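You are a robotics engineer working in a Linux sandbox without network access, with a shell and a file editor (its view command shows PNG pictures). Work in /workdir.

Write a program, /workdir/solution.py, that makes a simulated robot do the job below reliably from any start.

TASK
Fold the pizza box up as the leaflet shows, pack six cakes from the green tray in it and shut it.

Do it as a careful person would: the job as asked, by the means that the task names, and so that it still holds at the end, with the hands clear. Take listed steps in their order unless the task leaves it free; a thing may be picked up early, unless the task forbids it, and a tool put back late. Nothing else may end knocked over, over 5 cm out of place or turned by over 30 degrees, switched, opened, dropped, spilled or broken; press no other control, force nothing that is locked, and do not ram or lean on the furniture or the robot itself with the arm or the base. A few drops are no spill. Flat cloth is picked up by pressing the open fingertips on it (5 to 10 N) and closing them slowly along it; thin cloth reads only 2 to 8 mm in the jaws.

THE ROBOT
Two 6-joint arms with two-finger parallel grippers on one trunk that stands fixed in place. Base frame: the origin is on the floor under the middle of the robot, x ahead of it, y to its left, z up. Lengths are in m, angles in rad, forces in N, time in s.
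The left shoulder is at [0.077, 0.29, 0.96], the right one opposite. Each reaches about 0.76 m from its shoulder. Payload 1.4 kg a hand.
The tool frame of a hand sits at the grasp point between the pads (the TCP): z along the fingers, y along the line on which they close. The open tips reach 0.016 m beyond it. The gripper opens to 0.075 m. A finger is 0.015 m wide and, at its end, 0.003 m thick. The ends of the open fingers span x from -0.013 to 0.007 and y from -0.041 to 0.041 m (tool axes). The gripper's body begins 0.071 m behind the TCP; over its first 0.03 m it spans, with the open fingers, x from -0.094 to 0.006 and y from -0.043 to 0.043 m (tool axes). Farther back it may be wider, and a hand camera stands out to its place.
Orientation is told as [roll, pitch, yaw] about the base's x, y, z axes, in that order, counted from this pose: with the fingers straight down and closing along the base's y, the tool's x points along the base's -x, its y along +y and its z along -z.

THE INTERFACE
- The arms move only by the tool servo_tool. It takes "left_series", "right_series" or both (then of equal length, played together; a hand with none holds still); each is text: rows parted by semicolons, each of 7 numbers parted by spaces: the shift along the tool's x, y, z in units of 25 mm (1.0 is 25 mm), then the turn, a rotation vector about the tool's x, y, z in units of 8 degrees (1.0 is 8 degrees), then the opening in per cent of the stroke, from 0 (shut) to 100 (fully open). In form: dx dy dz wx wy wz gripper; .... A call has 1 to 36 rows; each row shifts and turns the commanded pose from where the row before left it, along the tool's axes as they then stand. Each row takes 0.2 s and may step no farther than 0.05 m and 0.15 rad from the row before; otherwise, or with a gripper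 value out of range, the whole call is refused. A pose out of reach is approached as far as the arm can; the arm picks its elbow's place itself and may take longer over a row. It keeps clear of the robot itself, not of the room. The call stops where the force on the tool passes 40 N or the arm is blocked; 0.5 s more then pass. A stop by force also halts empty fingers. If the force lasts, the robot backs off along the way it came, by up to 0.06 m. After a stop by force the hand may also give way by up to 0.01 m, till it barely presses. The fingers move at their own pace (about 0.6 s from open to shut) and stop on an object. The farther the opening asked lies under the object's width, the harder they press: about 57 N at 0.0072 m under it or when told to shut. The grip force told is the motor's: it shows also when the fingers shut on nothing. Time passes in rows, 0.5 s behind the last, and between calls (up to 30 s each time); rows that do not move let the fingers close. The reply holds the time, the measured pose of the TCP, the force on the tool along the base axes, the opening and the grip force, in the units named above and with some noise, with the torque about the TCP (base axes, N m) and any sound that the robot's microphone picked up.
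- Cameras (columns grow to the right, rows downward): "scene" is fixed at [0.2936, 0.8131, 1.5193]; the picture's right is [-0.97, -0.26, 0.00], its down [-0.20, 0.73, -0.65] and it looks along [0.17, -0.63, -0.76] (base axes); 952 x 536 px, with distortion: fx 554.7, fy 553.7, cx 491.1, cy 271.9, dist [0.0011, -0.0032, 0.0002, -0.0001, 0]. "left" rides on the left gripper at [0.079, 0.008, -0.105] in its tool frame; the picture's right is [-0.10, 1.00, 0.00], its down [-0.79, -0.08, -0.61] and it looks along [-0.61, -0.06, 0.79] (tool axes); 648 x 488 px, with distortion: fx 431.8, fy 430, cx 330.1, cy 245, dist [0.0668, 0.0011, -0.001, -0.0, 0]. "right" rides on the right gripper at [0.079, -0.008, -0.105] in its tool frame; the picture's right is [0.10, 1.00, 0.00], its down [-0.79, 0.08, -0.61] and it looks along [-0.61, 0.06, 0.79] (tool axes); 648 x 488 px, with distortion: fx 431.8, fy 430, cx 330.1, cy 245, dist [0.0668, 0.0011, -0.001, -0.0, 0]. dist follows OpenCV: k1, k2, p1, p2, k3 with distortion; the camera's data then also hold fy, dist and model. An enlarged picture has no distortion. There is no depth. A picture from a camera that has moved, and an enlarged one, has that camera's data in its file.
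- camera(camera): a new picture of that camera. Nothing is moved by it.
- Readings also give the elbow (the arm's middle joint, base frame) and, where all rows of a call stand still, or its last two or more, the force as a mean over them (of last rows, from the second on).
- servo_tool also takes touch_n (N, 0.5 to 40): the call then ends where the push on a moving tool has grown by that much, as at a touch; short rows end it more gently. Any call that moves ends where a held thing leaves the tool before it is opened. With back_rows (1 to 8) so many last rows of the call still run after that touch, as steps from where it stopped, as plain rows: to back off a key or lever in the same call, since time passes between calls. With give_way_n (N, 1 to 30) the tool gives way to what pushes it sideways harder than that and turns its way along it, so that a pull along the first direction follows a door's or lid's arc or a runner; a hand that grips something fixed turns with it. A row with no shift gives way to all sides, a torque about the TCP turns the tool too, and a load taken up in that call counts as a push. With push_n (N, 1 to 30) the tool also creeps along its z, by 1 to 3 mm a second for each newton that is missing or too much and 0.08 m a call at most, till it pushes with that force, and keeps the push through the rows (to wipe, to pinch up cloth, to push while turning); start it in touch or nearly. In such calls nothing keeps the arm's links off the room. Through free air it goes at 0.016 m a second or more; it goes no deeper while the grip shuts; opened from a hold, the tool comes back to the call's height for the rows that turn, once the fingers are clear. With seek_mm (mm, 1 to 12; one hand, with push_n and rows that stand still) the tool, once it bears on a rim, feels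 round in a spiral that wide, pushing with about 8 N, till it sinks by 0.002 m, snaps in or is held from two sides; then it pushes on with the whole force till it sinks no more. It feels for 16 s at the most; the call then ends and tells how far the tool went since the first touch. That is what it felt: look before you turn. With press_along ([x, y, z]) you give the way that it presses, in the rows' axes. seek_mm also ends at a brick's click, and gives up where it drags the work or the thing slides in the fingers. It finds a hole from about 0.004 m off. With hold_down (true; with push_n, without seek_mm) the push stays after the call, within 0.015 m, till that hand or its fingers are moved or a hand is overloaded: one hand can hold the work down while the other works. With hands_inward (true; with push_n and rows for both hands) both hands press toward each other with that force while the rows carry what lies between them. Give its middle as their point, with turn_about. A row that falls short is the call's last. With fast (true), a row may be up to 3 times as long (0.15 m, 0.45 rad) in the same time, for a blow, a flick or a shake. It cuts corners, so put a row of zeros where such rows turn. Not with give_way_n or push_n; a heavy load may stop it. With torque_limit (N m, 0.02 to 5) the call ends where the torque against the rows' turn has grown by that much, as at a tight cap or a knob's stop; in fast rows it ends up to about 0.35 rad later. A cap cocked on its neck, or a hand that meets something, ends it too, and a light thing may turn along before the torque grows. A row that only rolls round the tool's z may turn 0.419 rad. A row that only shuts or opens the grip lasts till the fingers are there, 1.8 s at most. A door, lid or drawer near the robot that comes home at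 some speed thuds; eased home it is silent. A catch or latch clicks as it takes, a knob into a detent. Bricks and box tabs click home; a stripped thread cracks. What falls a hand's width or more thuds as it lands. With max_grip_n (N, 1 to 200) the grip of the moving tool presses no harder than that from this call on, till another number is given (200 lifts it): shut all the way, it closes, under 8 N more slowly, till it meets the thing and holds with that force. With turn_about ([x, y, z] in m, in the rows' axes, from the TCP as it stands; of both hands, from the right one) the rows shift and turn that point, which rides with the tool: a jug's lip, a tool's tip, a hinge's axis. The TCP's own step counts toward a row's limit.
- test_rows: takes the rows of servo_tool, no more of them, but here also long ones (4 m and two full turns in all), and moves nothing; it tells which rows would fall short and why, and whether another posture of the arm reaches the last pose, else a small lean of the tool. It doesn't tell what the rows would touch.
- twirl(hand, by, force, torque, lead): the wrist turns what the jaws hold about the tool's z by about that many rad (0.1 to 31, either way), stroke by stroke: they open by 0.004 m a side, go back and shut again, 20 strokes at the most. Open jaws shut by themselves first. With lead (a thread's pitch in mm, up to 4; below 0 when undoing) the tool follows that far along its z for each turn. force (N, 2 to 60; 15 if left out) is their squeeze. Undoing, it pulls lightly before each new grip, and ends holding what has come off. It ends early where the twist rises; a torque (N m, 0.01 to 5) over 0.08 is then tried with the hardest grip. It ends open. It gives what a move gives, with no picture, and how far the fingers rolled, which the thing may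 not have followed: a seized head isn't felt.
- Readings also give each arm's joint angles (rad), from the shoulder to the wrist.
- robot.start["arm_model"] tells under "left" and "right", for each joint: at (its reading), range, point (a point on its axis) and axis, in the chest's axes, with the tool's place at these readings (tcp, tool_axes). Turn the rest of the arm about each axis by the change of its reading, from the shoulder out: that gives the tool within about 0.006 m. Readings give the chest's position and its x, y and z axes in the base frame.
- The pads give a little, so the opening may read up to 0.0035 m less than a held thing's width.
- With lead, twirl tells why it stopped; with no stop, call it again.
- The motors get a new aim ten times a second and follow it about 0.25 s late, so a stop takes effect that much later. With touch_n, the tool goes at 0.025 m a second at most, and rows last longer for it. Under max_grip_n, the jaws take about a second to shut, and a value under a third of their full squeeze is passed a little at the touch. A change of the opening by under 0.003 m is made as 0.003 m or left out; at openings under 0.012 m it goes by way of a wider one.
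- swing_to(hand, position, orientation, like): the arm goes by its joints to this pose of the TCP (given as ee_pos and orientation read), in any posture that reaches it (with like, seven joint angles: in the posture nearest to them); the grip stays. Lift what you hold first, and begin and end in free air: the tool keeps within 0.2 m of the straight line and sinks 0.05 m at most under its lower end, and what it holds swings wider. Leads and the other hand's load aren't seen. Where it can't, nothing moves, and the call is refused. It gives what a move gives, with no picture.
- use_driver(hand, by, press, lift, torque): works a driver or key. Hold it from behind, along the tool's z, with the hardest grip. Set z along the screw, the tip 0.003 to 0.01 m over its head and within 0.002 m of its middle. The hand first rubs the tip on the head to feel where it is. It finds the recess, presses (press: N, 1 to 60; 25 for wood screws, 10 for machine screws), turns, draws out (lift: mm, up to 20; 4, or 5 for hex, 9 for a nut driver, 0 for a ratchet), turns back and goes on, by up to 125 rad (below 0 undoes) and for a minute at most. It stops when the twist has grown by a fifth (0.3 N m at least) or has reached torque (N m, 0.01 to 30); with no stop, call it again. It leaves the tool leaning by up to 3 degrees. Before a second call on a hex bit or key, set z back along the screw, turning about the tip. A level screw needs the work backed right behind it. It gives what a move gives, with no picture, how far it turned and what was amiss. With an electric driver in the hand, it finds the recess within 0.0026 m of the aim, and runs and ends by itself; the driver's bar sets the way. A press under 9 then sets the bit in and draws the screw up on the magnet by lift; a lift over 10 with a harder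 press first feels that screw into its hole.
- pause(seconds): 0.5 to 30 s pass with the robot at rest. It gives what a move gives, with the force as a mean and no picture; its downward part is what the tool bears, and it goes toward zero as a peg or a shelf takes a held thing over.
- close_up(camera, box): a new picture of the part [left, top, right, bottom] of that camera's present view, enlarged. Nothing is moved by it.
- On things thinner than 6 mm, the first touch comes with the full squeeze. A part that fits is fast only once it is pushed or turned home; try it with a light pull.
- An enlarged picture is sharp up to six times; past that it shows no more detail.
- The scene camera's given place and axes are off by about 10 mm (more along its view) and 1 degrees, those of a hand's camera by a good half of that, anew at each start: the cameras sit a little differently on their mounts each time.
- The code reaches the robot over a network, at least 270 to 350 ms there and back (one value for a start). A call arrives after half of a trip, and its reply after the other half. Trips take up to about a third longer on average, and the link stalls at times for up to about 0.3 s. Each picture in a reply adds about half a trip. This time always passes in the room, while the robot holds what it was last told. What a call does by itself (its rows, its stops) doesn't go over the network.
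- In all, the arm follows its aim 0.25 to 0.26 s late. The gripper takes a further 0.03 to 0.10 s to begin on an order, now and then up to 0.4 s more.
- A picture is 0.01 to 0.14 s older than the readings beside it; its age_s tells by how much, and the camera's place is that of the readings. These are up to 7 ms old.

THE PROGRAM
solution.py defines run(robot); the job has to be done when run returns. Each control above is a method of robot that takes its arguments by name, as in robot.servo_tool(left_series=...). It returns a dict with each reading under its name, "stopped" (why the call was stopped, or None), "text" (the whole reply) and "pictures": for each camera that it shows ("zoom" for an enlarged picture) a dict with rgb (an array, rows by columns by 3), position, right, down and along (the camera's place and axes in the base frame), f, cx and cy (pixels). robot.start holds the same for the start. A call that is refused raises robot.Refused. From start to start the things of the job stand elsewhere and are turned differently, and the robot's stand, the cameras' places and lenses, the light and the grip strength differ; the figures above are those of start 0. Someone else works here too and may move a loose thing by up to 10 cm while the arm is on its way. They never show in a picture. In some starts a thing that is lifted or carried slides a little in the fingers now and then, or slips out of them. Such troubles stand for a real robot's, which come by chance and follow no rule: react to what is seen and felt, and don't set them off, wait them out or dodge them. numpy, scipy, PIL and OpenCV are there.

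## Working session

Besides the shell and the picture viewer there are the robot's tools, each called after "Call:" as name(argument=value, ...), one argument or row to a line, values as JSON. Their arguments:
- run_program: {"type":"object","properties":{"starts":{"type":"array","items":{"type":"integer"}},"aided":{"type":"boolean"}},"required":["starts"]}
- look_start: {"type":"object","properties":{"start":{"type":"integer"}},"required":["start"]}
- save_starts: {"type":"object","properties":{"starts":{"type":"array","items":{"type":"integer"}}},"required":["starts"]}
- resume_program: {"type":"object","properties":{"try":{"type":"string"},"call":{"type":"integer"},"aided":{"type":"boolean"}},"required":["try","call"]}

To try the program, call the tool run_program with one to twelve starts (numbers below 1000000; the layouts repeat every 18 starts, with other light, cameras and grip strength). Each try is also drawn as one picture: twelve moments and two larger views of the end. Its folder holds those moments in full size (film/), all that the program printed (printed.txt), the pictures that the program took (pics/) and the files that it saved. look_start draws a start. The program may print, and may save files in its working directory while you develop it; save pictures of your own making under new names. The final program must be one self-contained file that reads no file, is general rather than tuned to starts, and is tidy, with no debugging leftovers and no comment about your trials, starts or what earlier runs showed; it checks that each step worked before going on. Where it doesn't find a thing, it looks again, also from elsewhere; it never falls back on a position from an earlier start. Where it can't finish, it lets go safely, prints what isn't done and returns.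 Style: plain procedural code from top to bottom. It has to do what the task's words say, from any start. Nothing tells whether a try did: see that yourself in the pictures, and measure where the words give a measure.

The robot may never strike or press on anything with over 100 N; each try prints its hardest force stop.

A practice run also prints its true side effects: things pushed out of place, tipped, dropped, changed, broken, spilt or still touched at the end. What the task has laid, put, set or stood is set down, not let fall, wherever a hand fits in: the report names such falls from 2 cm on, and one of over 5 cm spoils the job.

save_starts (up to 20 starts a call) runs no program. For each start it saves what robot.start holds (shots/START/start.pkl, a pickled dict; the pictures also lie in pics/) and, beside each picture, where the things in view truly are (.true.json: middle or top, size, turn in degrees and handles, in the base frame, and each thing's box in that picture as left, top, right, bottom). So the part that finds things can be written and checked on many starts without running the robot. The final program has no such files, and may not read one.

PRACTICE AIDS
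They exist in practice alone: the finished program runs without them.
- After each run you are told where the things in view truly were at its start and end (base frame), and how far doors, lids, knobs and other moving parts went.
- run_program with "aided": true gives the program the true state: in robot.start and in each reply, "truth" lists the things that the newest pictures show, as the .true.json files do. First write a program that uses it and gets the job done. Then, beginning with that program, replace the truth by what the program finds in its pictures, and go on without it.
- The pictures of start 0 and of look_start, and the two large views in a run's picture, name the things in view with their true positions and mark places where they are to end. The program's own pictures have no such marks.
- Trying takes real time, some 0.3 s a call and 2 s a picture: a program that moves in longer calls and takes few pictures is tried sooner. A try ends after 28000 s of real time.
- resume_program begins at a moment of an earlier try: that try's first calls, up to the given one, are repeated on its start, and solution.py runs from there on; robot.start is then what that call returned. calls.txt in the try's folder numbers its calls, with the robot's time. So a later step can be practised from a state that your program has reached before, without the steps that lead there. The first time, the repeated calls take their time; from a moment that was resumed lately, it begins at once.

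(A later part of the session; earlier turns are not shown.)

```bash
cd /workdir && cat dev/see.py dev/see2.py
```

```text
ARM_DOUBT = np.array([0.025, 0.015, 0.015, 0.04, 0.05, 0.08, 0.012, 0.012, 0.012, 0.005, 0.005, 0.005, 0.012, 0.012, 0.012])
SCENE_DOUBT = np.array([0.01, 0.01, 0.02, 0.018, 0.018, 0.018])
WOBBLE = np.array([0.001, 0.001, 0.001, 0.005, 0.005, 0.005])
BOX_DOUBT = np.array([0.05, 0.05, 0.3])
PALE = np.float32([-0.5, 1.0, 0.5])
CUBE = np.array([(x, y, z) for x in (-1, 1) for y in (-1, 1) for z in (-1, 1)])
FINGER = np.array([(0.006, -0.001, 0.001), (0.006, 0.004, 0.001), (-0.012, 0.004, 0.001), (-0.012, -0.001, 0.001), (0.008, -0.003, -0.076),
                   (0.008, 0.027, -0.076), (-0.085, -0.003, -0.072), (-0.085, 0.02, -0.072), (0.008, 0.027, -0.065)])
FINGER_ENDS = np.array([(0.005, -0.0395, 0.0), (0.005, 0.0395, 0.0)])
FINGER_OUTLINES = [[(-50, 62), (-38, 48), (-6, 2), (0, 0), (6, 2), (12, 24), (13, 64)], [(-4, 66), (-8, 24), (-6, 3), (0, 0), (7, 3), (45, 51), (60, 64)]]


def read_pose(reply, hand):
    R = Rotation.from_euler('xyz', reply[hand + '_orientation']).as_matrix() @ DOWN
    return np.array(reply[hand + '_ee_pos']) + R @ TIP, R


def true_pose(hand, tip, R):
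    tip, R = chain(hand, joints(hand, tip, R)[0] + X[hand][:6])[:2]
    return tip + X[hand][6:9], R


def blot(view, points):
    hull = cv2.convexHull(np.clip(project(view, points), -9999, 9999).astype(np.int32))
    cv2.fillPoly(view['open'], [hull], 0)
    cv2.polylines(view['open'], [hull], True, 0, 16)


def view_of(name, picture, reply):
    """A picture with what is needed to place its camera, the logarithms of its colours, and where it is free of the robot."""
    view = dict(picture, name=name, axes=np.array([picture['right'], picture['down'], picture['along']], float).T)
    view['logs'] = np.log(cv2.GaussianBlur(np.asarray(picture['rgb'], np.float32), (0, 0), 1.0) + 5)
    view['open'] = np.zeros(view['logs'].shape[:2], np.float32)
    view['open'][4:410 if name in HANDS else -4, 4:-4] = 1
    if name in HANDS:
        view['tool'] = read_pose(reply, name)
    eye, axes = lens(view)
    for hand in HANDS:
        tip, R = true_pose(hand, *read_pose(reply, hand))
        for sign in (-1, 1):
            blot(view, tip + ((FINGER + [0, reply[hand + '_grip_width'] / 2, 0]) * [1, sign, 1]) @ R.T)
        for *centre, radius in spheres(hand, (tip, R, reply[hand + '_grip_width']))[10:] if hand != name else []:
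            if unit(centre - eye) @ axes[:, 2] > 0.55:
                blot(view, centre + CUBE * radius)
    return view


def lens(view):
    """Place and axes of a view's camera under the present estimates."""
    position, axes = np.array(view['position'], float), view['axes']
    seat = X[view['name']][-6:] + X['wobble']
    position, axes = position + axes @ seat[:3], axes @ turned(seat[3:])
    if view['name'] in HANDS:
        tip, R = true_pose(view['name'], *view['tool'])
        change = R @ view['tool'][1].T
        position, axes = tip + change @ (position - view['tool'][0]), change @ axes
    return position, axes


def project(view, points):
    position, axes = lens(view)
    q = (points - position) @ axes
    xy = q[..., :2] / np.maximum(q[..., 2:], 0.01)
    k = view.get('dist', (0, 0))
    r2 = np.minimum((xy ** 2).sum(-1, keepdims=True), 2.0)
    return xy * (1 + k[0] * r2 + k[1] * r2 ** 2) * [view['f'], view.get('fy', view['f'])] + [view['cx'], view['cy']]


def sample(image, pixels):
    flat = np.clip(pixels, -9999, 9999).reshape(-1, pixels.shape[-2], 2).astype(np.float32)
    return cv2.remap(image, flat, None, cv2.INTER_LINEAR, borderMode=cv2.BORDER_REPLICATE).reshape(pixels.shape[:-1] + image.shape[2:])


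def visible_rim(view, panels=NAMES):
    """Those points on the cut edges and bent creases of these panels that the camera sees: their places in the blank, their panels,
    their pixels, the normals there, and whether they lie flat on the table."""
    eye = lens(view)[0]
    turns, shifts = frames = panel_frames()
    eyes = np.einsum('nji,nj->ni', turns, eye - shifts)
    sharp = np.array([True] + [X[name][0] > 25 for name in NAMES[1:]])
    keep = np.array([name in panels for name in NAMES])[RIM_PANEL] & sharp[RIM_HINGE]
    points, inward, panel = RIM[keep], RIM_INWARD[keep], RIM_PANEL[keep]
    points[:, 2] += np.sign(eyes[panel, 2] - HALF_CARD) * HALF_CARD
    world = placed(points, panel, frames)
    pixels = project(view, world)
    seen = sample(view['open'], pixels[None])[0] > 0.5
    for k in np.flatnonzero(~np.isclose(turns[:, 2, 2], 1, atol=0.002) | (shifts[:, 2] > TABLE + 0.01)):
        local = (world - shifts[k]) @ turns[k]
        part = (HALF_CARD - local[:, 2]) / (eyes[k, 2] - local[:, 2] + 1e-9)
        seen &= ~((panel != k) & (part > 0) & (part < 1) & inside(OUTLINES[k], local + part[:, None] * (eyes[k] - local)))
    along, across = (project(view, placed(points + way * 0.001, panel, frames)) - pixels for way in (np.cross(inward, UP), inward))
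    length = np.linalg.norm(along, axis=1, keepdims=True) + 1e-9
    normal = along[:, ::-1] * [-1, 1] / length * np.sign(along[:, :1] * across[:, 1:] - along[:, 1:] * across[:, :1])
    seen &= length[:, 0] * np.linalg.norm(world - eye, axis=1) > 0.00045 * view['f']
    flat = (world[:, 2] < TABLE + 0.005) & (RIM_HINGE[keep] == 0)
    return [column[seen] for column in (points, panel, pixels, normal, flat)]


def edge_strength(view, pixels, normal, flat, offsets):
    """How clearly the picture has an edge at these offsets along each normal, from 0 to 1. Flat card is paler than the table."""
    places, along = pixels[:, None] + normal[:, None] * offsets[:, None], normal[:, None, ::-1] * [-2, 2]
    step = sum(side * sample(view['logs'], places + side * 1.5 * normal[:, None] + k * along) for k in (-1, 0, 1) for side in (-1, 1)) / 3
    step = np.where(flat[:, None], np.maximum(step @ PALE, 0), np.linalg.norm(step, axis=2) * 0.6)
    return step / (step + 0.15) * sample(view['open'], places)


def match(view, reach):
    """Pairs the visible rim points with the picture's edges within reach (pixels)."""
    points, panel, pixels, normal, flat = visible_rim(view)
    if not len(points):
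        return view, points, panel, pixels, normal, 0
    offsets = np.arange(-reach, reach + 0.1, 0.5)
    strength = edge_strength(view, pixels, normal, flat, offsets)
    best = (strength * np.exp(-0.5 * (offsets / reach) ** 2 * ((reach > 4) | ~flat[:, None]))).argmax(1)
    good = (strength[np.arange(len(best)), best] > 0.28) & (best > 0) & (best < len(offsets) - 1)
    return view, points[good], panel[good], (pixels + normal * offsets[best][:, None])[good], normal[good], len(points)


def misfit(pairs):
    frames = panel_frames()
    return np.concatenate([[]] + [((project(view, placed(points, panel, frames)) - pixels) * normal).sum(1) for view, points, panel, pixels, normal, _ in pairs])


def solve(pairs, priors, scale=1.5, also=list):
    """Adjusts the estimates named in priors (name: (expected value, doubt)) to the paired points."""
    centre, doubt = (np.concatenate([np.broadcast_to(prior[k], X[name].shape) for name, prior in priors.items()]) for k in (0, 1))
    ends = np.cumsum([len(X[name]) for name in priors])[:-1]

    def residual(x):
        X.update(zip(priors, np.split(centre + x * doubt, ends)))
        error = misfit(pairs) / scale
        return np.concatenate([0.5 * np.sign(error) * np.sqrt(np.log1p(error ** 2)), x, also()])

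    residual(least_squares(residual, (np.concatenate([X[name] for name in priors]) - centre) / doubt, max_nfev=12, xtol=1e-4).x)


def refine(views, doubts, reaches=(12, 7, 4, 3)):
    priors = {name: (X[name].copy(), doubt) for name, doubt in doubts.items()}
    for reach in reaches:
        solve([match(view, reach) for view in views], priors, max(1.2, reach / 3))


def support(view):
    """How many rim points lie on edges of the picture, and what part of those in view that is."""
    pairs = match(view, 3)
    count = (np.abs(misfit([pairs])) < 2).sum()
    return count, count / max(pairs[-1], 1)


def search_box(view, shift, turn, step):
    """Puts the box where its rim fits the picture best, within this shift and turn."""
    points, panel, _, normal, flat = visible_rim(dict(view, open=np.ones_like(view['open'])))
    pick = slice(None, None, 2)
    centre = box_frame()[0]
    world = placed(points, panel)[pick] - centre
    blur = np.clip(0.4 * step * view['f'] / np.linalg.norm(lens(view)[0] - centre), 1.5, 8)
    soft = cv2.GaussianBlur(view['logs'] @ PALE, (0, 0), blur)
    slope = np.dstack(np.gradient(soft)[::-1]) * (2.5 * blur * view['open'][..., None])
    slope = (slope / (np.linalg.norm(slope, axis=2, keepdims=True) + 0.15)).astype(np.float32)
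    steps = np.arange(-round(shift / step), round(shift / step) + 1) * step
    shifts = np.stack(np.meshgrid(steps, steps, [0.0]), -1).reshape(-1, 3)
    best = -1
    for angle in np.arange(-round(turn / step / 4), round(turn / step / 4) + 1) * step * 4:
        base = centre + world @ turned(UP * angle).T
        direction = normal[pick] @ turned(UP * angle)[:2, :2]
        score = (sample(slope, project(view, base + shifts[:, None])) * direction).sum(-1)
        score = np.where(flat[pick], np.maximum(score, -0.1), abs(score) - 0.1).sum(1)
        if score.max() > best:
            best, change = score.max(), [*shifts[score.argmax()][:2], angle]
    X['box'] = X['box'] + change


def finger_pixels(hand, views):
    """Where the ends of the open fingers are in that hand's pictures."""
    slopes = [np.sqrt(sum((d ** 2).sum(2) for d in np.gradient(view['logs'], axis=(0, 1)))) for view in views]
    edges = sum(slope / (slope + 0.05) for slope in slopes).astype(np.float32)
    tip, R = true_pose(hand, *views[0]['tool'])
    sign = 1 if hand == 'left' else -1
    found = []
    for outline, (x, y) in zip(FINGER_OUTLINES[::sign], project(views[0], tip + FINGER_ENDS @ R.T).astype(int)):
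        pattern = cv2.polylines(np.zeros((141, 141), np.float32), [np.int32(np.multiply(outline, [sign, 1]) + 70)], False, 1, 2)
        score = cv2.filter2D(edges, -1, pattern - cv2.GaussianBlur(pattern, (0, 0), 3))[y - 60:y + 61, x - 60:x + 61]
        found.append(np.add(cv2.minMaxLoc(score)[3], [x - 60, y - 60]))
    return np.array(found)


def calibrate(hand, replies, scene):
    """Finds the arm's errors from its pictures of its fingers and the box; returns the part of the rim points that agree."""
    views = [view_of(hand, reply['pictures'][hand], reply) for reply in replies]
    ends = finger_pixels(hand, views)

    def fingers():
        tip, R = true_pose(hand, *views[0]['tool'])
        return (project(views[0], tip + FINGER_ENDS @ R.T) - ends).ravel() / 1.5

    priors = {hand: (0, ARM_DOUBT)}
    solve([], priors, also=fingers)
    views = [view_of(hand, reply['pictures'][hand], reply) for reply in replies]
    pairs = [match(scene, 3)] if scene else []
    if scene:
        priors.update(box=(X['box'].copy(), BOX_DOUBT), scene=(0, SCENE_DOUBT))
    for view in views:
        box = X['box']
        search_box(view, 0.04, 0.16, 0.005)
        refine([view], {'box': BOX_DOUBT, 'wobble': WOBBLE * 8}, (16, 10, 6, 3))
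        if support(view)[1] > 0.6:
            pairs.append(match(view, 3))
        X['box'], X['wobble'] = box, np.zeros(6)
        for scale in (20, 3):
            solve(pairs, priors, scale, fingers)
    solve(pairs[:bool(scene)] + [match(view, 5) for view in views], priors, also=fingers)
    return np.mean([support(view)[1] for view in views])


def agreement(views, panels, slack):
    """How well these panels' outlines lie on edges of the pictures, give or take some pixels."""
    total = 0.0
    for view in views:
        _, _, pixels, normal, flat = visible_rim(view, panels)
        if len(pixels):
            total += (edge_strength(view, pixels, normal, flat, np.arange(-slack, slack + 0.1, 1.5)).max(1) - 0.3 - 0.012 * slack).sum()
    return total


def search_angle(views, name, low, high, panels=None):
    """Sets a hinge to the angle at which the pictures agree best with its panel and those that it carries."""
    panels = panels or [other for other in NAMES if name in lineage(other)]
    outline = PANELS[name][1]
    span = np.ptp(np.vstack([PANELS[other][1] for other in panels]) @ cross(UP, unit(outline[1] - outline[0])))
    scores = {}
    for angle in np.arange(low, high + 1, np.degrees(0.003 / span)):
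        X[name] = np.array([angle])
        scores[angle] = agreement(views, panels, 3)
    X[name] = np.array([max(scores, key=scores.get)])
    return max(scores.values())


GRID = np.stack(np.meshgrid(np.arange(0.1, 0.9, 0.002), np.arange(-0.6, 0.75, 0.002), [TABLE]), -1)[:, :, 0]


def from_above(view, height):
    """A picture's colours and where it is free of the robot, drawn over a grid at this height above the table."""
    pixels = project(view, GRID + UP * height)
    return sample(view['logs'], pixels), sample(view['open'], pixels)


def ring_mean(image, inner, outer):
    radius = np.hypot(*np.mgrid[-outer:outer + 1, -outer:outer + 1])
    ring = np.float32((radius >= inner) & (radius <= outer))
    return cv2.filter2D(image, -1, ring / ring.sum())


def cakes_in(view):
    """Where cakes stand: each has an orange bar in the middle of a pale disc."""
    logs, free = from_above(view, 0.031)
    orange = logs[..., 0] - logs[..., 2]
    pale = ring_mean(orange, 6.5, 9)
    spread = np.sqrt(np.maximum(ring_mean(orange ** 2, 6.5, 9) - pale ** 2, 0))
    score = (ring_mean(orange, 0, 2) - pale - 2 * spread) * (ring_mean(free, 0, 7) > 0.95)
    cakes = []
    for i, j in np.argwhere((score > 0.3) & (score == cv2.dilate(score, np.ones((15, 15))))):
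        patch = np.s_[max(i - 7, 0):i + 8, max(j - 7, 0):j + 8]
        bar = orange[patch] > (orange[i, j] + pale[i, j]) / 2
        cakes.append(GRID[patch][bar].mean(0) + UP * 0.0035)
        S.setdefault('dbg', []).append((score[i, j], pale[i, j], spread[i, j], bar.sum()))
    return cakes


def surroundings(view):
    """Finds the table's front edge and the outline of the leaflet in a picture that shows the flat blank."""
    logs, free = from_above(view, 0.0)
    logs, free = cv2.blur(logs, (3, 3)), free > 0.5
    warmth = logs[..., 0] - logs[..., 2]
    local = (GRID - box_frame()[0]) @ box_frame()[1]
    card = sum(inside(outline, local.reshape(-1, 3)) for _, outline in PANELS.values()).reshape(free.shape) > 0
    warmth -= np.median(warmth[card & free])
    beside = free & (abs(GRID[..., 1] - X['box'][1]) < 0.3)
    table = (((warmth > 0) | card) & beside).sum(0) > 0.4 * beside.sum(0)
    S['edge'] = GRID[0, ~table & (GRID[0, :, 0] < X['box'][0] - 0.13), 0].max(initial=0.1)
    white = (warmth < -0.15) & free & ~card & (GRID[..., 0] > X['box'][0] + 0.1) & (GRID[..., 1] > -0.33)
    white &= logs[..., 2] > np.median(logs[card & free][:, 2]) - 0.1
    white &= logs[..., 1] - logs[..., 0] < np.median((logs[..., 1] - logs[..., 0])[card & free]) + 0.3
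    patches = cv2.findContours(cv2.morphologyEx(np.uint8(white), cv2.MORPH_CLOSE, np.ones((5, 5))), cv2.RETR_EXTERNAL, cv2.CHAIN_APPROX_SIMPLE)[0]
    hull = cv2.convexHull(max(patches, key=cv2.contourArea))
    S['dbg'] = white, cv2.approxPolyDP(hull, 3, True)
```

```bash
cd /workdir && cat dev/mot.py dev/act.py dev/dbg.py
```

```text
S = {'left end': 0.65}
FRICTION = np.array([0.0035, 0.015, 0.011, 0.012, 0.009, 0.008])
FLEX = np.array([0.0005, 0.0005, 0.00025])


def pose(tip, R, grip=0.0, push=(0, 0, 0), twist=(0, 0, 0)):
    """What a hand is to do: fingertip place, axes, opening (m), and the force and torque it is to exert."""
    return np.array(tip, float), R, grip, np.array([*push, *twist], float)


def measured(hand):
    return true_pose(hand, *read_pose(S['reply'], hand))


def resync(hand, grip):
    S['aim', hand] = pose(*measured(hand), grip)
    S['sent', hand] = read_pose(S['reply'], hand)
    S['slack', hand], S['trim', hand] = np.zeros(6), np.zeros(3)


def begin(robot):
    S['robot'], S['reply'] = robot, robot.start
    for hand in HANDS:
        resync(hand, min(0.075, robot.start[hand + '_grip_width']))


def readings(hand, aim):
    """The joint readings at which the hand truly is at this pose, and their margin to a limit."""
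    q, margin = joints(hand, aim[0] - X[hand][6:9], aim[1])
    q = q - X[hand][:6]
    return q, min(margin + 0.1, joints(hand, *chain(hand, q)[:2])[1])


def strained(hand, aim, slack=0.0):
    """The pose to ask of the soft arm so that it comes to `aim` and pushes as wanted there."""
    q = readings(hand, (aim[0] + FLEX * aim[3][:3], aim[1]))[0]
    tip, _, points, axes = chain(hand, q)
    torque = np.cross(axes, tip - points) @ aim[3][:3] + axes @ aim[3][3:]
    return pose(*chain(hand, q + torque / STIFFNESS + slack)[:2], aim[2])


def command(hand, aim):
    moved = readings(hand, aim)[0] - readings(hand, S['aim', hand])[0]
    S['slack', hand] = np.clip(S['slack', hand] + 3 * moved, -FRICTION, FRICTION)
    return strained(hand, (aim[0] + S['trim', hand], *aim[1:]), S['slack', hand])[:2]


def between(a, b, step, turn):
    w = Rotation.from_matrix(a[1].T @ b[1]).as_rotvec()
    n = int(np.ceil(max(1e-6, np.linalg.norm(b[0] - a[0]) / step, np.linalg.norm(w) / turn, np.linalg.norm(b[3][:3] - a[3][:3]) / 3)))
    return [(a[0] + (b[0] - a[0]) * k, a[1] @ Rotation.from_rotvec(w * k).as_matrix(), a[2] + (b[2] - a[2]) * k, a[3] + (b[3] - a[3]) * k)
            for k in np.arange(1, n + 1) / n]


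def through(hand, poses, step=0.03, turn=0.1):
    poses = [S['aim', hand], *poses]
    return [p for a, b in zip(poses, poses[1:]) for p in between(a, b, step, turn)]


def row(hand, aim):
    (a, A), (b, B) = S['sent', hand], command(hand, aim)
    shift = A.T @ (b - B @ TIP - a + A @ TIP)
    turn = Rotation.from_matrix(A.T @ B).as_rotvec()
    part = min(1.0, 0.049 / max(np.linalg.norm(shift), 1e-9), 0.148 / max(np.linalg.norm(turn), 1e-9))
    B = A @ Rotation.from_rotvec(turn * part).as_matrix()
    S['sent', hand], S['aim', hand] = (a - A @ TIP + A @ shift * part + B @ TIP, B), aim
    return ' '.join('%.5f' % x for x in [*shift * part / 0.025, *np.degrees(turn * part) / 8, np.clip(aim[2] / 0.00075, 0, 100)])


def play(paths, carrying=False, **options):
    """Runs the hands along their lists of poses, while a hand that has none keeps up its push; False if the robot stopped or fell short."""
    paths = {hand: paths.get(hand, [S['aim', hand]]) for hand in HANDS if hand in paths or S['aim', hand][3].any()}
    done, n = 0, max(len(path) for path in paths.values())
    paths = {hand: path + path[-1:] * (n - len(path)) for hand, path in paths.items()}
    check(paths)
    while done < n:
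        series = {hand + '_series': ';'.join(row(hand, aim) for aim in path[done:done + 36]) for hand, path in paths.items()}
        reply = S['reply'] = S['robot'].servo_tool(**series, **options)
        log()
        S['clicks'] = S.get('clicks', 0) + reply['text'].count('click')
        if reply['stopped'] or 'commanded pose' in reply['text'] or 'out of reach' in reply['text']:
            for hand in HANDS:
                if reply['stopped'] or hand + ' hand' in reply['text']:
                    resync(hand, S['aim', hand][2])
            slipped = re.search(r'row (\d+).*left the tool', reply['stopped'] or '')
            if carrying or not slipped:
                return False
            rest = {hand: path[done + int(slipped[1]) - 1:] for hand, path in paths.items()}
            return play({hand: path[:1] * 2 + path for hand, path in rest.items()}, **options)
        done += 36
    return True


def go(hand, *poses, step=0.03, turn=0.1, wait=0, **options):
    return play({hand: through(hand, poses, step, turn) + [poses[-1]] * wait}, **options)


def settle(hand, *poses, **options):
    """Goes through these poses in free air and from then on makes up for what the soft arm lies off the last."""
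    go(hand, *poses, wait=2, **options)
    S['trim', hand] = np.clip(S['trim', hand] + poses[-1][0] - measured(hand)[0], -0.015, 0.015)


FINGER_BALLS = [(-0.003, 0.003, -0.006, 0.006), (-0.012, 0.007, -0.03, 0.011), (-0.012, 0.012, -0.062, 0.016), (-0.04, 0.01, -0.062, 0.014),
                (-0.072, 0.01, -0.075, 0.013), (-0.01, 0.025, -0.095, 0.018), (-0.075, 0.025, -0.095, 0.018)]
HAND_BALLS = [(x, y, -0.105, 0.021) for x in (-0.014, -0.074) for y in (-0.024, 0.024)] + [
    (-0.044, 0, -0.135, 0.032), (-0.044, 0, -0.17, 0.034), (0.087, 0, -0.13, 0.024), (0.04, 0, -0.135, 0.01)]


def spheres(hand, aim):
    """Balls (x, y, z, radius) that cover the arm at this pose, from the fingertips to the shoulder."""
    tip, R, gap = aim[:3]
    _, _, points, axes = chain(hand, joints(hand, tip, R)[0])
    balls = np.array([(x, side * (y + gap / 2), z, r) for x, y, z, r in FINGER_BALLS for side in (-1, 1)] + HAND_BALLS)
    balls[:, :3] = tip + balls[:, :3] @ R.T
    arm = [points[4] + axes[4] * 0.05 * np.sign(axes[4] @ (points[1] - points[0] + UP * 0.02))]
    arm += [points[k] + (points[k - 1] - points[k]) * (i + 1) / n for k, n in ((4, 2), (3, 6), (2, 6)) for i in range(n)]
    return np.vstack([balls, np.c_[arm, np.full(len(arm), 0.036)]])


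def claimed(hand, aim):
    """The balls where the robot takes the arm to be when it is sent to this pose."""
    return spheres(hand, strained(hand, aim))


def apart(a, b):
    return (cdist(a[:, :3], b[:, :3]) - a[:, 3:] - b[:, 3]).min()


def off_card(balls, frames=None):
    turns, shifts = frames or panel_frames()
    local = np.einsum('kji,nkj->nki', turns, balls[:, None, :3] - shifts)
    return (np.linalg.norm(local - np.clip(local, *BOUNDS), axis=2) - balls[:, 3:]).min()


def off_trunk(balls, rise=0.0):
    """The room that the balls leave to the trunk's front plate, also while they rise by so much, and to the left end of the work place."""
    plate = np.hypot(np.maximum(balls[:, 0] - 0.16, 0), np.maximum(abs(balls[:, 2] + rise / 2 - 0.865) - 0.025 - rise / 2, 0))
    return (np.minimum(plate, S['left end'] - balls[:, 1]) - balls[:, 3])[:-8].min()


GAZE = unit([-0.36, 0.0, 0.93])
EYE = np.array([0.079, 0.0, -0.121])
OPEN = 0.075
PARK = {'left': np.array([0.24, 0.5, 0.98]), 'right': np.array([0.26, -0.42, 0.94])}


def facing(x):
    """Axes of an upright tool whose x points this way."""
    return np.array([unit(x), cross(-UP, unit(x)), -UP]).T


def outward(hand, point):
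    return unit((point - SHOULDER[hand]) * [1, 1, 0])


def on_box(u, v, z=0.0):
    origin, B = box_frame()
    return origin + B @ [u, v, z]


def margin(hand, *poses):
    return min(readings(hand, aim)[1] for aim in poses)


def eased(hand, aim, pivot=None, limit=60):
    """The pose, leaned toward the shoulder about its tip or a pivot as far as the arm needs to reach it."""
    pivot = aim[0] if pivot is None else pivot
    turns = (rot(cross(outward(hand, aim[0]), UP), lean) for lean in range(0, limit + 1, 2))
    poses = ((pivot + T @ (aim[0] - pivot), T @ aim[1], *aim[2:]) for T in turns)
    return next((p for p in poses if margin(hand, p) > 0.05), aim)


def viewing(hand, point, R, distance=0.3):
    return eased(hand, pose(point - R @ (EYE + GAZE * distance), R, OPEN), point)


def other(hand):
    return HANDS[hand == 'left']


def raised(hand, aim, height):
    return eased(hand, pose([*aim[0][:2], max(aim[0][2], TABLE + height)], aim[1], aim[2]))


def parked(hand):
    return pose(PARK[hand], facing(-outward(hand, PARK[hand])), S['aim', hand][2])


def route(hand, aim):
    """A way through free air to this pose, and the room that it leaves beyond what is needed."""
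    start, rest, frames = pose(*S['aim', hand][:3]), claimed(other(hand), S['aim', other(hand)]), panel_frames()

    def room(p):
        balls = spheres(hand, p)
        return np.array([apart(claimed(hand, p), rest) - 0.04, off_card(balls, frames) - 0.025, off_trunk(balls) - 0.015,
                         (balls[:, 2] - balls[:, 3]).min() - TABLE - 0.05, margin(hand, p) * 0.1])

    excused = np.minimum(np.minimum(room(start), room(aim)) - 0.003, 0)
    best = -np.inf, None
    for stops in [[]] + [[raised(hand, p, height) for p in (start, aim)] for height in (0.15, 0.22, 0.3)] + [
            [raised(hand, start, height), parked(hand), raised(hand, aim, height)] for height in (0.1, 0.3)]:
        q = [joints(hand, *p[:2])[0] for p in [start, *stops, aim]]
        way = [pose(*chain(hand, a + (b - a) * k)[:2], aim[2]) for a, b in zip(q, q[1:])
               for k in np.linspace(0, 1, 2 + int(np.linalg.norm((b - a) * [1.3, 1.3, 1, 1, 1, 1]) / 0.13))[1:]]
        best = max(best, (min((room(p) - excused).min() for p in way), way), key=lambda option: option[0])
        if best[0] >= 0:
            break
    return best[::-1]


def park(hand):
    S['trim', hand] = np.zeros(3)
    go(hand, *route(hand, parked(hand))[0], step=0.045, turn=0.145)


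def make_room(hand, aim, needed=False):
    """Parks the other arm if it is idle and in the way of this pose."""
    idle = S['aim', other(hand)]
    if not idle[3].any() and (needed or apart(claimed(hand, aim), claimed(other(hand), idle)) < 0.033):
        park(other(hand))


def travel(hand, aim, *then, **options):
    """Goes to a pose through free air, and on through further poses in straight lines."""
    make_room(hand, aim, route(hand, aim)[1] < 0)
    way, room = route(hand, aim)
    S['trim', hand] = np.zeros(3)
    if room < -0.005: print('  tight route', hand, round(room * 1000))
    return go(hand, *way, *then, step=0.045, turn=0.145, **options)


def picture(name):
    reply = {**S['reply'], **S['robot'].camera(camera=name)}
    logpic(name, reply)
    return reply


def zoomed(point, size):
    """An enlarged view of the scene camera round this point."""
    x, y = project(S['scene'], point)
    half = size * S['scene']['f'] / np.linalg.norm(point - S['scene']['position'])
    box = np.clip([x - 1.77 * half, y - half, x + 1.77 * half, y + half], 0, [951, 535] * 2)
    reply = {**S['reply'], **S['robot'].close_up(camera='scene', box=box.astype(int).tolist())}
    logpic('zoom', reply)
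    return view_of('scene', reply['pictures']['zoom'], reply)


def survey(hand, shots, scene=None):
    """Calibrates an arm from pictures of the box, each given as (u, v, roll, lean sideways, lean to the shoulder)."""
    replies = []
    for u, v, roll, sideways, back in shots:
        point = on_box(u / 1000, v / 1000)
        out = outward(hand, point)
        aim = viewing(hand, point, rot(out, sideways) @ rot(cross(out, UP), back) @ rot(UP, roll) @ facing(-out))
        if aim[0][0] > 0.26 and travel(hand, aim, wait=1):
            replies.append(picture(hand))
    quality = calibrate(hand, replies, scene)
    S['aim', hand] = pose(*measured(hand), OPEN)
    print('calibrated', hand, len(replies), round(quality, 2), np.round(X[hand] * 1000))
    return quality


def overview(hand, point, back, distance=0.36):
    out = outward(hand, point)
    travel(hand, viewing(hand, point, rot(cross(out, UP), back) @ facing(-out), distance), wait=1)
    return picture(hand)


def crease(name, place):
    """A point on the table under a panel's hinge, the way from its parent to it, and its width."""
    outline = PANELS[name][1]
    along = unit(outline[1] - outline[0])
    out = cross(UP, along)
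    point = (outline[0] + outline[1]) / 2 + np.abs(along) * place
    return on_box(*point[:2]), box_frame()[1] @ out, ((outline - outline[0]) @ out).max()


import pickle, copy
LOG = []
STRICT = True
PICS = []
np.set_printoptions(suppress=True, linewidth=200)
def dump():
    pickle.dump(dict(LOG=LOG, PICS=PICS), open('log.pkl', 'wb'))
def state():
    return copy.deepcopy(({k: v for k, v in S.items() if isinstance(k, tuple) or k == 'keep'}, X))
def log():
    r = S['reply']
    extra = [l for l in r['text'].split('\n') if not l.startswith(('time', 'left_', 'right_', 'chest', 'left joints', 'right joints', 'stops so far')) or 'stopped' in l]
    if ''.join(extra): print('  >>', ' '.join(extra)[:260])
    if 'out of reach' in r['text']:
        S['short'] = S.get('short', 0) + 1
        if S['short'] > 3: raise SystemError('too many short rows')
    if r['stopped'] and STRICT and 'left the tool' not in r['stopped']:
        LOG.append(({k: v for k, v in r.items() if k != 'pictures'}, *state())); dump(); raise SystemError('stopped')
    LOG.append(({k: v for k, v in r.items() if k != 'pictures'}, *state())); dump()
def logpic(name, r):
    if 'truth' in r: S['reply'] = dict(S['reply'], truth=r['truth'])
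    PICS.append((name, {k: v for k, v in r.items() if k != 'pictures'}, *state())); dump()
def truth():
    return {t['name'].replace('pizza box ', '').replace('left', 'near').replace('right', 'far').replace('lid wing', 'wing'): t for t in S['reply'].get('truth', []) if t['name'] != 'cake'}
def true_angles():
    if MOCK: return
    for n, t in truth().items():
        if n in X and 'now' in t: X[n] = np.array([float(t['now'])])
def show(tag='', hands=()):
    T = truth(); r = S['reply']; s = '%s t=%.0f' % (tag, r['time'] if 'time' in r else -1)
    if 'pizza box' in T:
        b = T['pizza box']; b = '%.0f,%.0f,%.0f/%s' % (*np.multiply(b['centre'][:2], 1000), b['yaw'], b['tilt'])
        if b != S.get('shownbox'): s += ' box ' + b
        S['shownbox'] = b
    ab = lambda n: ''.join(w[0] for w in n.split()).upper()
    s += ' ' + ' '.join('%s=%.0f' % (ab(n), t['now']) for n, t in T.items() if 'now' in t and abs(t['now'] - S.get('shown' + n, 0)) > 1.4 and not S.update({'shown' + n: t['now']}))
    for h in hands:
        p, R = measured(h); o, B = box_frame(); a = S['aim', h]
        s += ' | %s d%s r%s F%s g%.0f' % (np.round(B.T @ (p - o) * 1000).astype(int), np.round(B.T @ (p - a[0]) * 1000).astype(int), np.round(B.T @ Rotation.from_matrix(R @ a[1].T).as_rotvec(degrees=True)).astype(int), np.round(B.T @ r[h + '_wrist_force']).astype(int), r[h + '_grip_width'] * 1000)
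    print(s)
def at(uvz, R, g=0, push=(0, 0, 0)):
    o, B = box_frame()
    return pose(o + B @ np.array(uvz, float) / 1000, B @ R, g / 1000, B @ np.array(push, float))
def tool(yaw, lean_dir=0, lean=0):
    a = np.radians(lean_dir)
    return rot([-np.sin(a), np.cos(a), 0], lean) @ rot([0, 0, 1], yaw) @ DOWN
def setup(robot):
    begin(robot)
    S['scene'] = view_of('scene', robot.start['pictures']['scene'], robot.start)
    X['box'] = np.array([0.44, 0.18, 0.0]); search_box(S['scene'], 0.24, 0.9, 0.008)
    refine([S['scene']], {'box': BOX_DOUBT, 'scene': SCENE_DOUBT}, (7, 4, 3))
    survey('left', [(0, -90, 0, 0, 15), (60, -60, -85, 0, 25), (-60, 40, -85, 0, -15), (0, 110, 0, 30, 0), (0, 60, 0, -30, 0), (60, 200, 85, 0, 25), (-60, 100, 85, 0, -15), (0, 260, 0, 0, 0)], S['scene'])
def peek(hand, uvz, R, zoom=True):
    p = on_box(*np.array(uvz) / 1000)
    travel(hand, viewing(hand, p, R), wait=1)
    if zoom: zoomed(on_box(0, 0.04), 0.2)
    r = picture(hand); true_angles()
    v = view_of(hand, r['pictures'][hand], r)
    search_box(v, 0.03, 0.12, 0.004); refine([v], {'box': BOX_DOUBT, 'wobble': WOBBLE}, (10, 6, 3))
    print('peek', np.round(X['box'] * [1000, 1000, 57.3], 1), np.round(support(v), 2)); X['wobble'] = np.zeros(6)
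def resume(robot, run):
    import json
    D = pickle.load(open('/workdir/runs/%s/log.pkl' % run, 'rb'))
    r, St, Xs = min(D['LOG'], key=lambda l: abs(l[0]['time'] - robot.start['time']))
    print('resumed', r['time'], robot.start['time'])
    S.update({('trim', h): np.zeros(3) for h in HANDS}); S.update({k: v for k, v in St.items() if k[0] != 'trim' or len(v) == 3}); X.update(Xs); S['robot'], S['reply'] = robot, robot.start
    s0 = pickle.load(open('/workdir/shots/%s/start.pkl' % run.split('start')[1], 'rb'))
    S['scene'] = view_of('scene', s0['pictures']['scene'], s0); log()
MOCK = False
def check(paths):
    if not MOCK: return
    n = max(len(p) for p in paths.values()); P = {h: paths.get(h, [S['aim', h]] * n) for h in HANDS}
    c = [apart(spheres('left', strained('left', a)), spheres('right', strained('right', b))) for a, b in zip(P['left'], P['right'])]
    if min(c) < 0.03: import traceback; print('CLOSE %.0f at %d/%d' % (min(c) * 1000, np.argmin(c), n), list(paths), [f.name for f in traceback.extract_stack()[-6:-2]])
    c = [apart(spheres('left', a), spheres('right', b)) for a, b in zip(P['left'], P['right'])]
    if min(c) < 0.03: print('NEAR %.0f at %d/%d' % (min(c) * 1000, np.argmin(c), n))
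    for h, p in paths.items():
        m = [readings(h, a)[1] for a in p]
        if min(m) < 0.02: print('REACH', h, np.round(min(m), 2), np.argmin(m), n, np.round(joints(h, *p[np.argmin(m)][:2])[0], 2))
        low = min((C[14:, 2] - C[14:, 3]).min() for C in (spheres(h, a) for a in p)) - TABLE
        if low < 0.03: print('LOW', h, round(low * 1000))
        d = [off_card(spheres(h, a)[8:]) for a in p]
        if min(d) < 0.006: print('CARD', h, round(min(d) * 1000), np.argmin(d), n)
        plate = min(off_trunk(spheres(h, a)) for a in p)
        if plate < 0.015: print('PLATE', h, round(plate * 1000))
NOVISION = False
def plan_info(hand, how, aim, poses):
    if not MOCK and not S.get('plans'): return
    h = other(hand); busy = np.vstack([spheres(hand, strained(hand, p)) for p in poses])
    hw = [x if isinstance(x, str) else round(float(x), 3) for x in how if not isinstance(x, (dict, tuple, np.ndarray))]
    print('plan', hand, hw, 'm%.2f' % margin(hand, *poses), '| hold', np.round(box_frame()[1].T @ (aim[0] - on_box(0, 0)) * 1000).astype(int)[:2], 'lean%.0f' % np.degrees(np.arccos(-aim[1][2, 2])), 'm%.2f' % margin(h, aim), 'apart%.0f' % (apart(spheres(h, strained(h, aim)), busy) * 1000), 'card%.0f' % (off_card(spheres(h, aim)[2:]) * 1000), 'F%.0f' % aim[3][2])
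def info(tag, hand, plane, which=1):
    if MOCK: return
    F = S['reply'][hand + '_wrist_force']
    show('%s %s F%s' % (tag, np.round(fingertip(hand, plane, which) * 1000).astype(int), np.round(np.array([plane[1], UP]) @ F).astype(int)))
def look():
    if MOCK: return
    views = []
    for h in HANDS:
        r = picture(h); true_angles(); views.append(view_of(h, r['pictures'][h], r))
    zoomed(on_box(0, 0.04, 0.03), 0.2); true_angles()
    b = truth()['pizza box']; t = np.array([*b['centre'][:2], np.radians(b['yaw'])]); t[2] = (t[2] + 1.57) % np.pi - 1.57
    X['box'] = t + S.get('gauge', [-0.004, -0.004, 0]); refine(views, {'box': np.array([0.003, 0.003, 0.02])}, (8, 5, 3))
    show('look %s %s' % (np.round((X['box'] - t) * [1000, 1000, 57.3], 1), np.round([support(v)[1] for v in views], 2)))
def inspect(tag=''):
    for h, p, back in (('right', on_box(0, 0.08, 0.05), 20), ('left', on_box(0, 0.15, 0.07), 5)):
        overview(h, p, back); true_angles(); show(tag + ' ' + h)
def glance():
    overview('left', on_box(0, 0.13, 0.07), 5); true_angles()
    if MOCK: return
    zoomed(on_box(0, 0.04, 0.03), 0.2); true_angles()
    b = truth()['pizza box']; t = np.array([*b['centre'][:2], np.radians(b['yaw'])]); t[2] = (t[2] + 1.57) % np.pi - 1.57
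    show('glance %s' % np.round((X['box'] - t) * [1000, 1000, 57.3], 1))
    X['box'] = t + S.get('gauge', [-0.004, -0.005, 0])
def room_for(x0, y0):
    S['plans'] = True; S['left end'] = max(0.63, y0 + 0.47); S['right end'] = y0 - 0.17; S['depths'] = np.clip([0.38, 0.44], x0 - 0.065, x0 + 0.01)
def true_cakes():
    return [np.array(t['centre']) - UP * 0.014 + S.get('gauge', [-0.004, -0.005, 0]) for t in S['reply'].get('truth', []) if t['name'] == 'cake']
def find_cakes():
    overview('right', np.array([0.42, -0.17, TABLE]), 10, 0.4)
    if MOCK: return [np.array([x, y, 0.744]) for x in (0.375, 0.454) for y in (-0.25, -0.172, -0.094)]
    print(len(true_cakes()), 'cakes'); return true_cakes()
def find_cake(hand, cake):
    picture(hand)
    if MOCK: return cake
    return min(true_cakes() or [cake], key=lambda c: np.linalg.norm(c - cake))
def show_cakes():
    o, B = box_frame()
    print('cakes in', [tuple(int(x) for x in np.round(B.T @ (c - o) * 1000)) for c in true_cakes() if np.linalg.norm(c - o) < 0.12])
```

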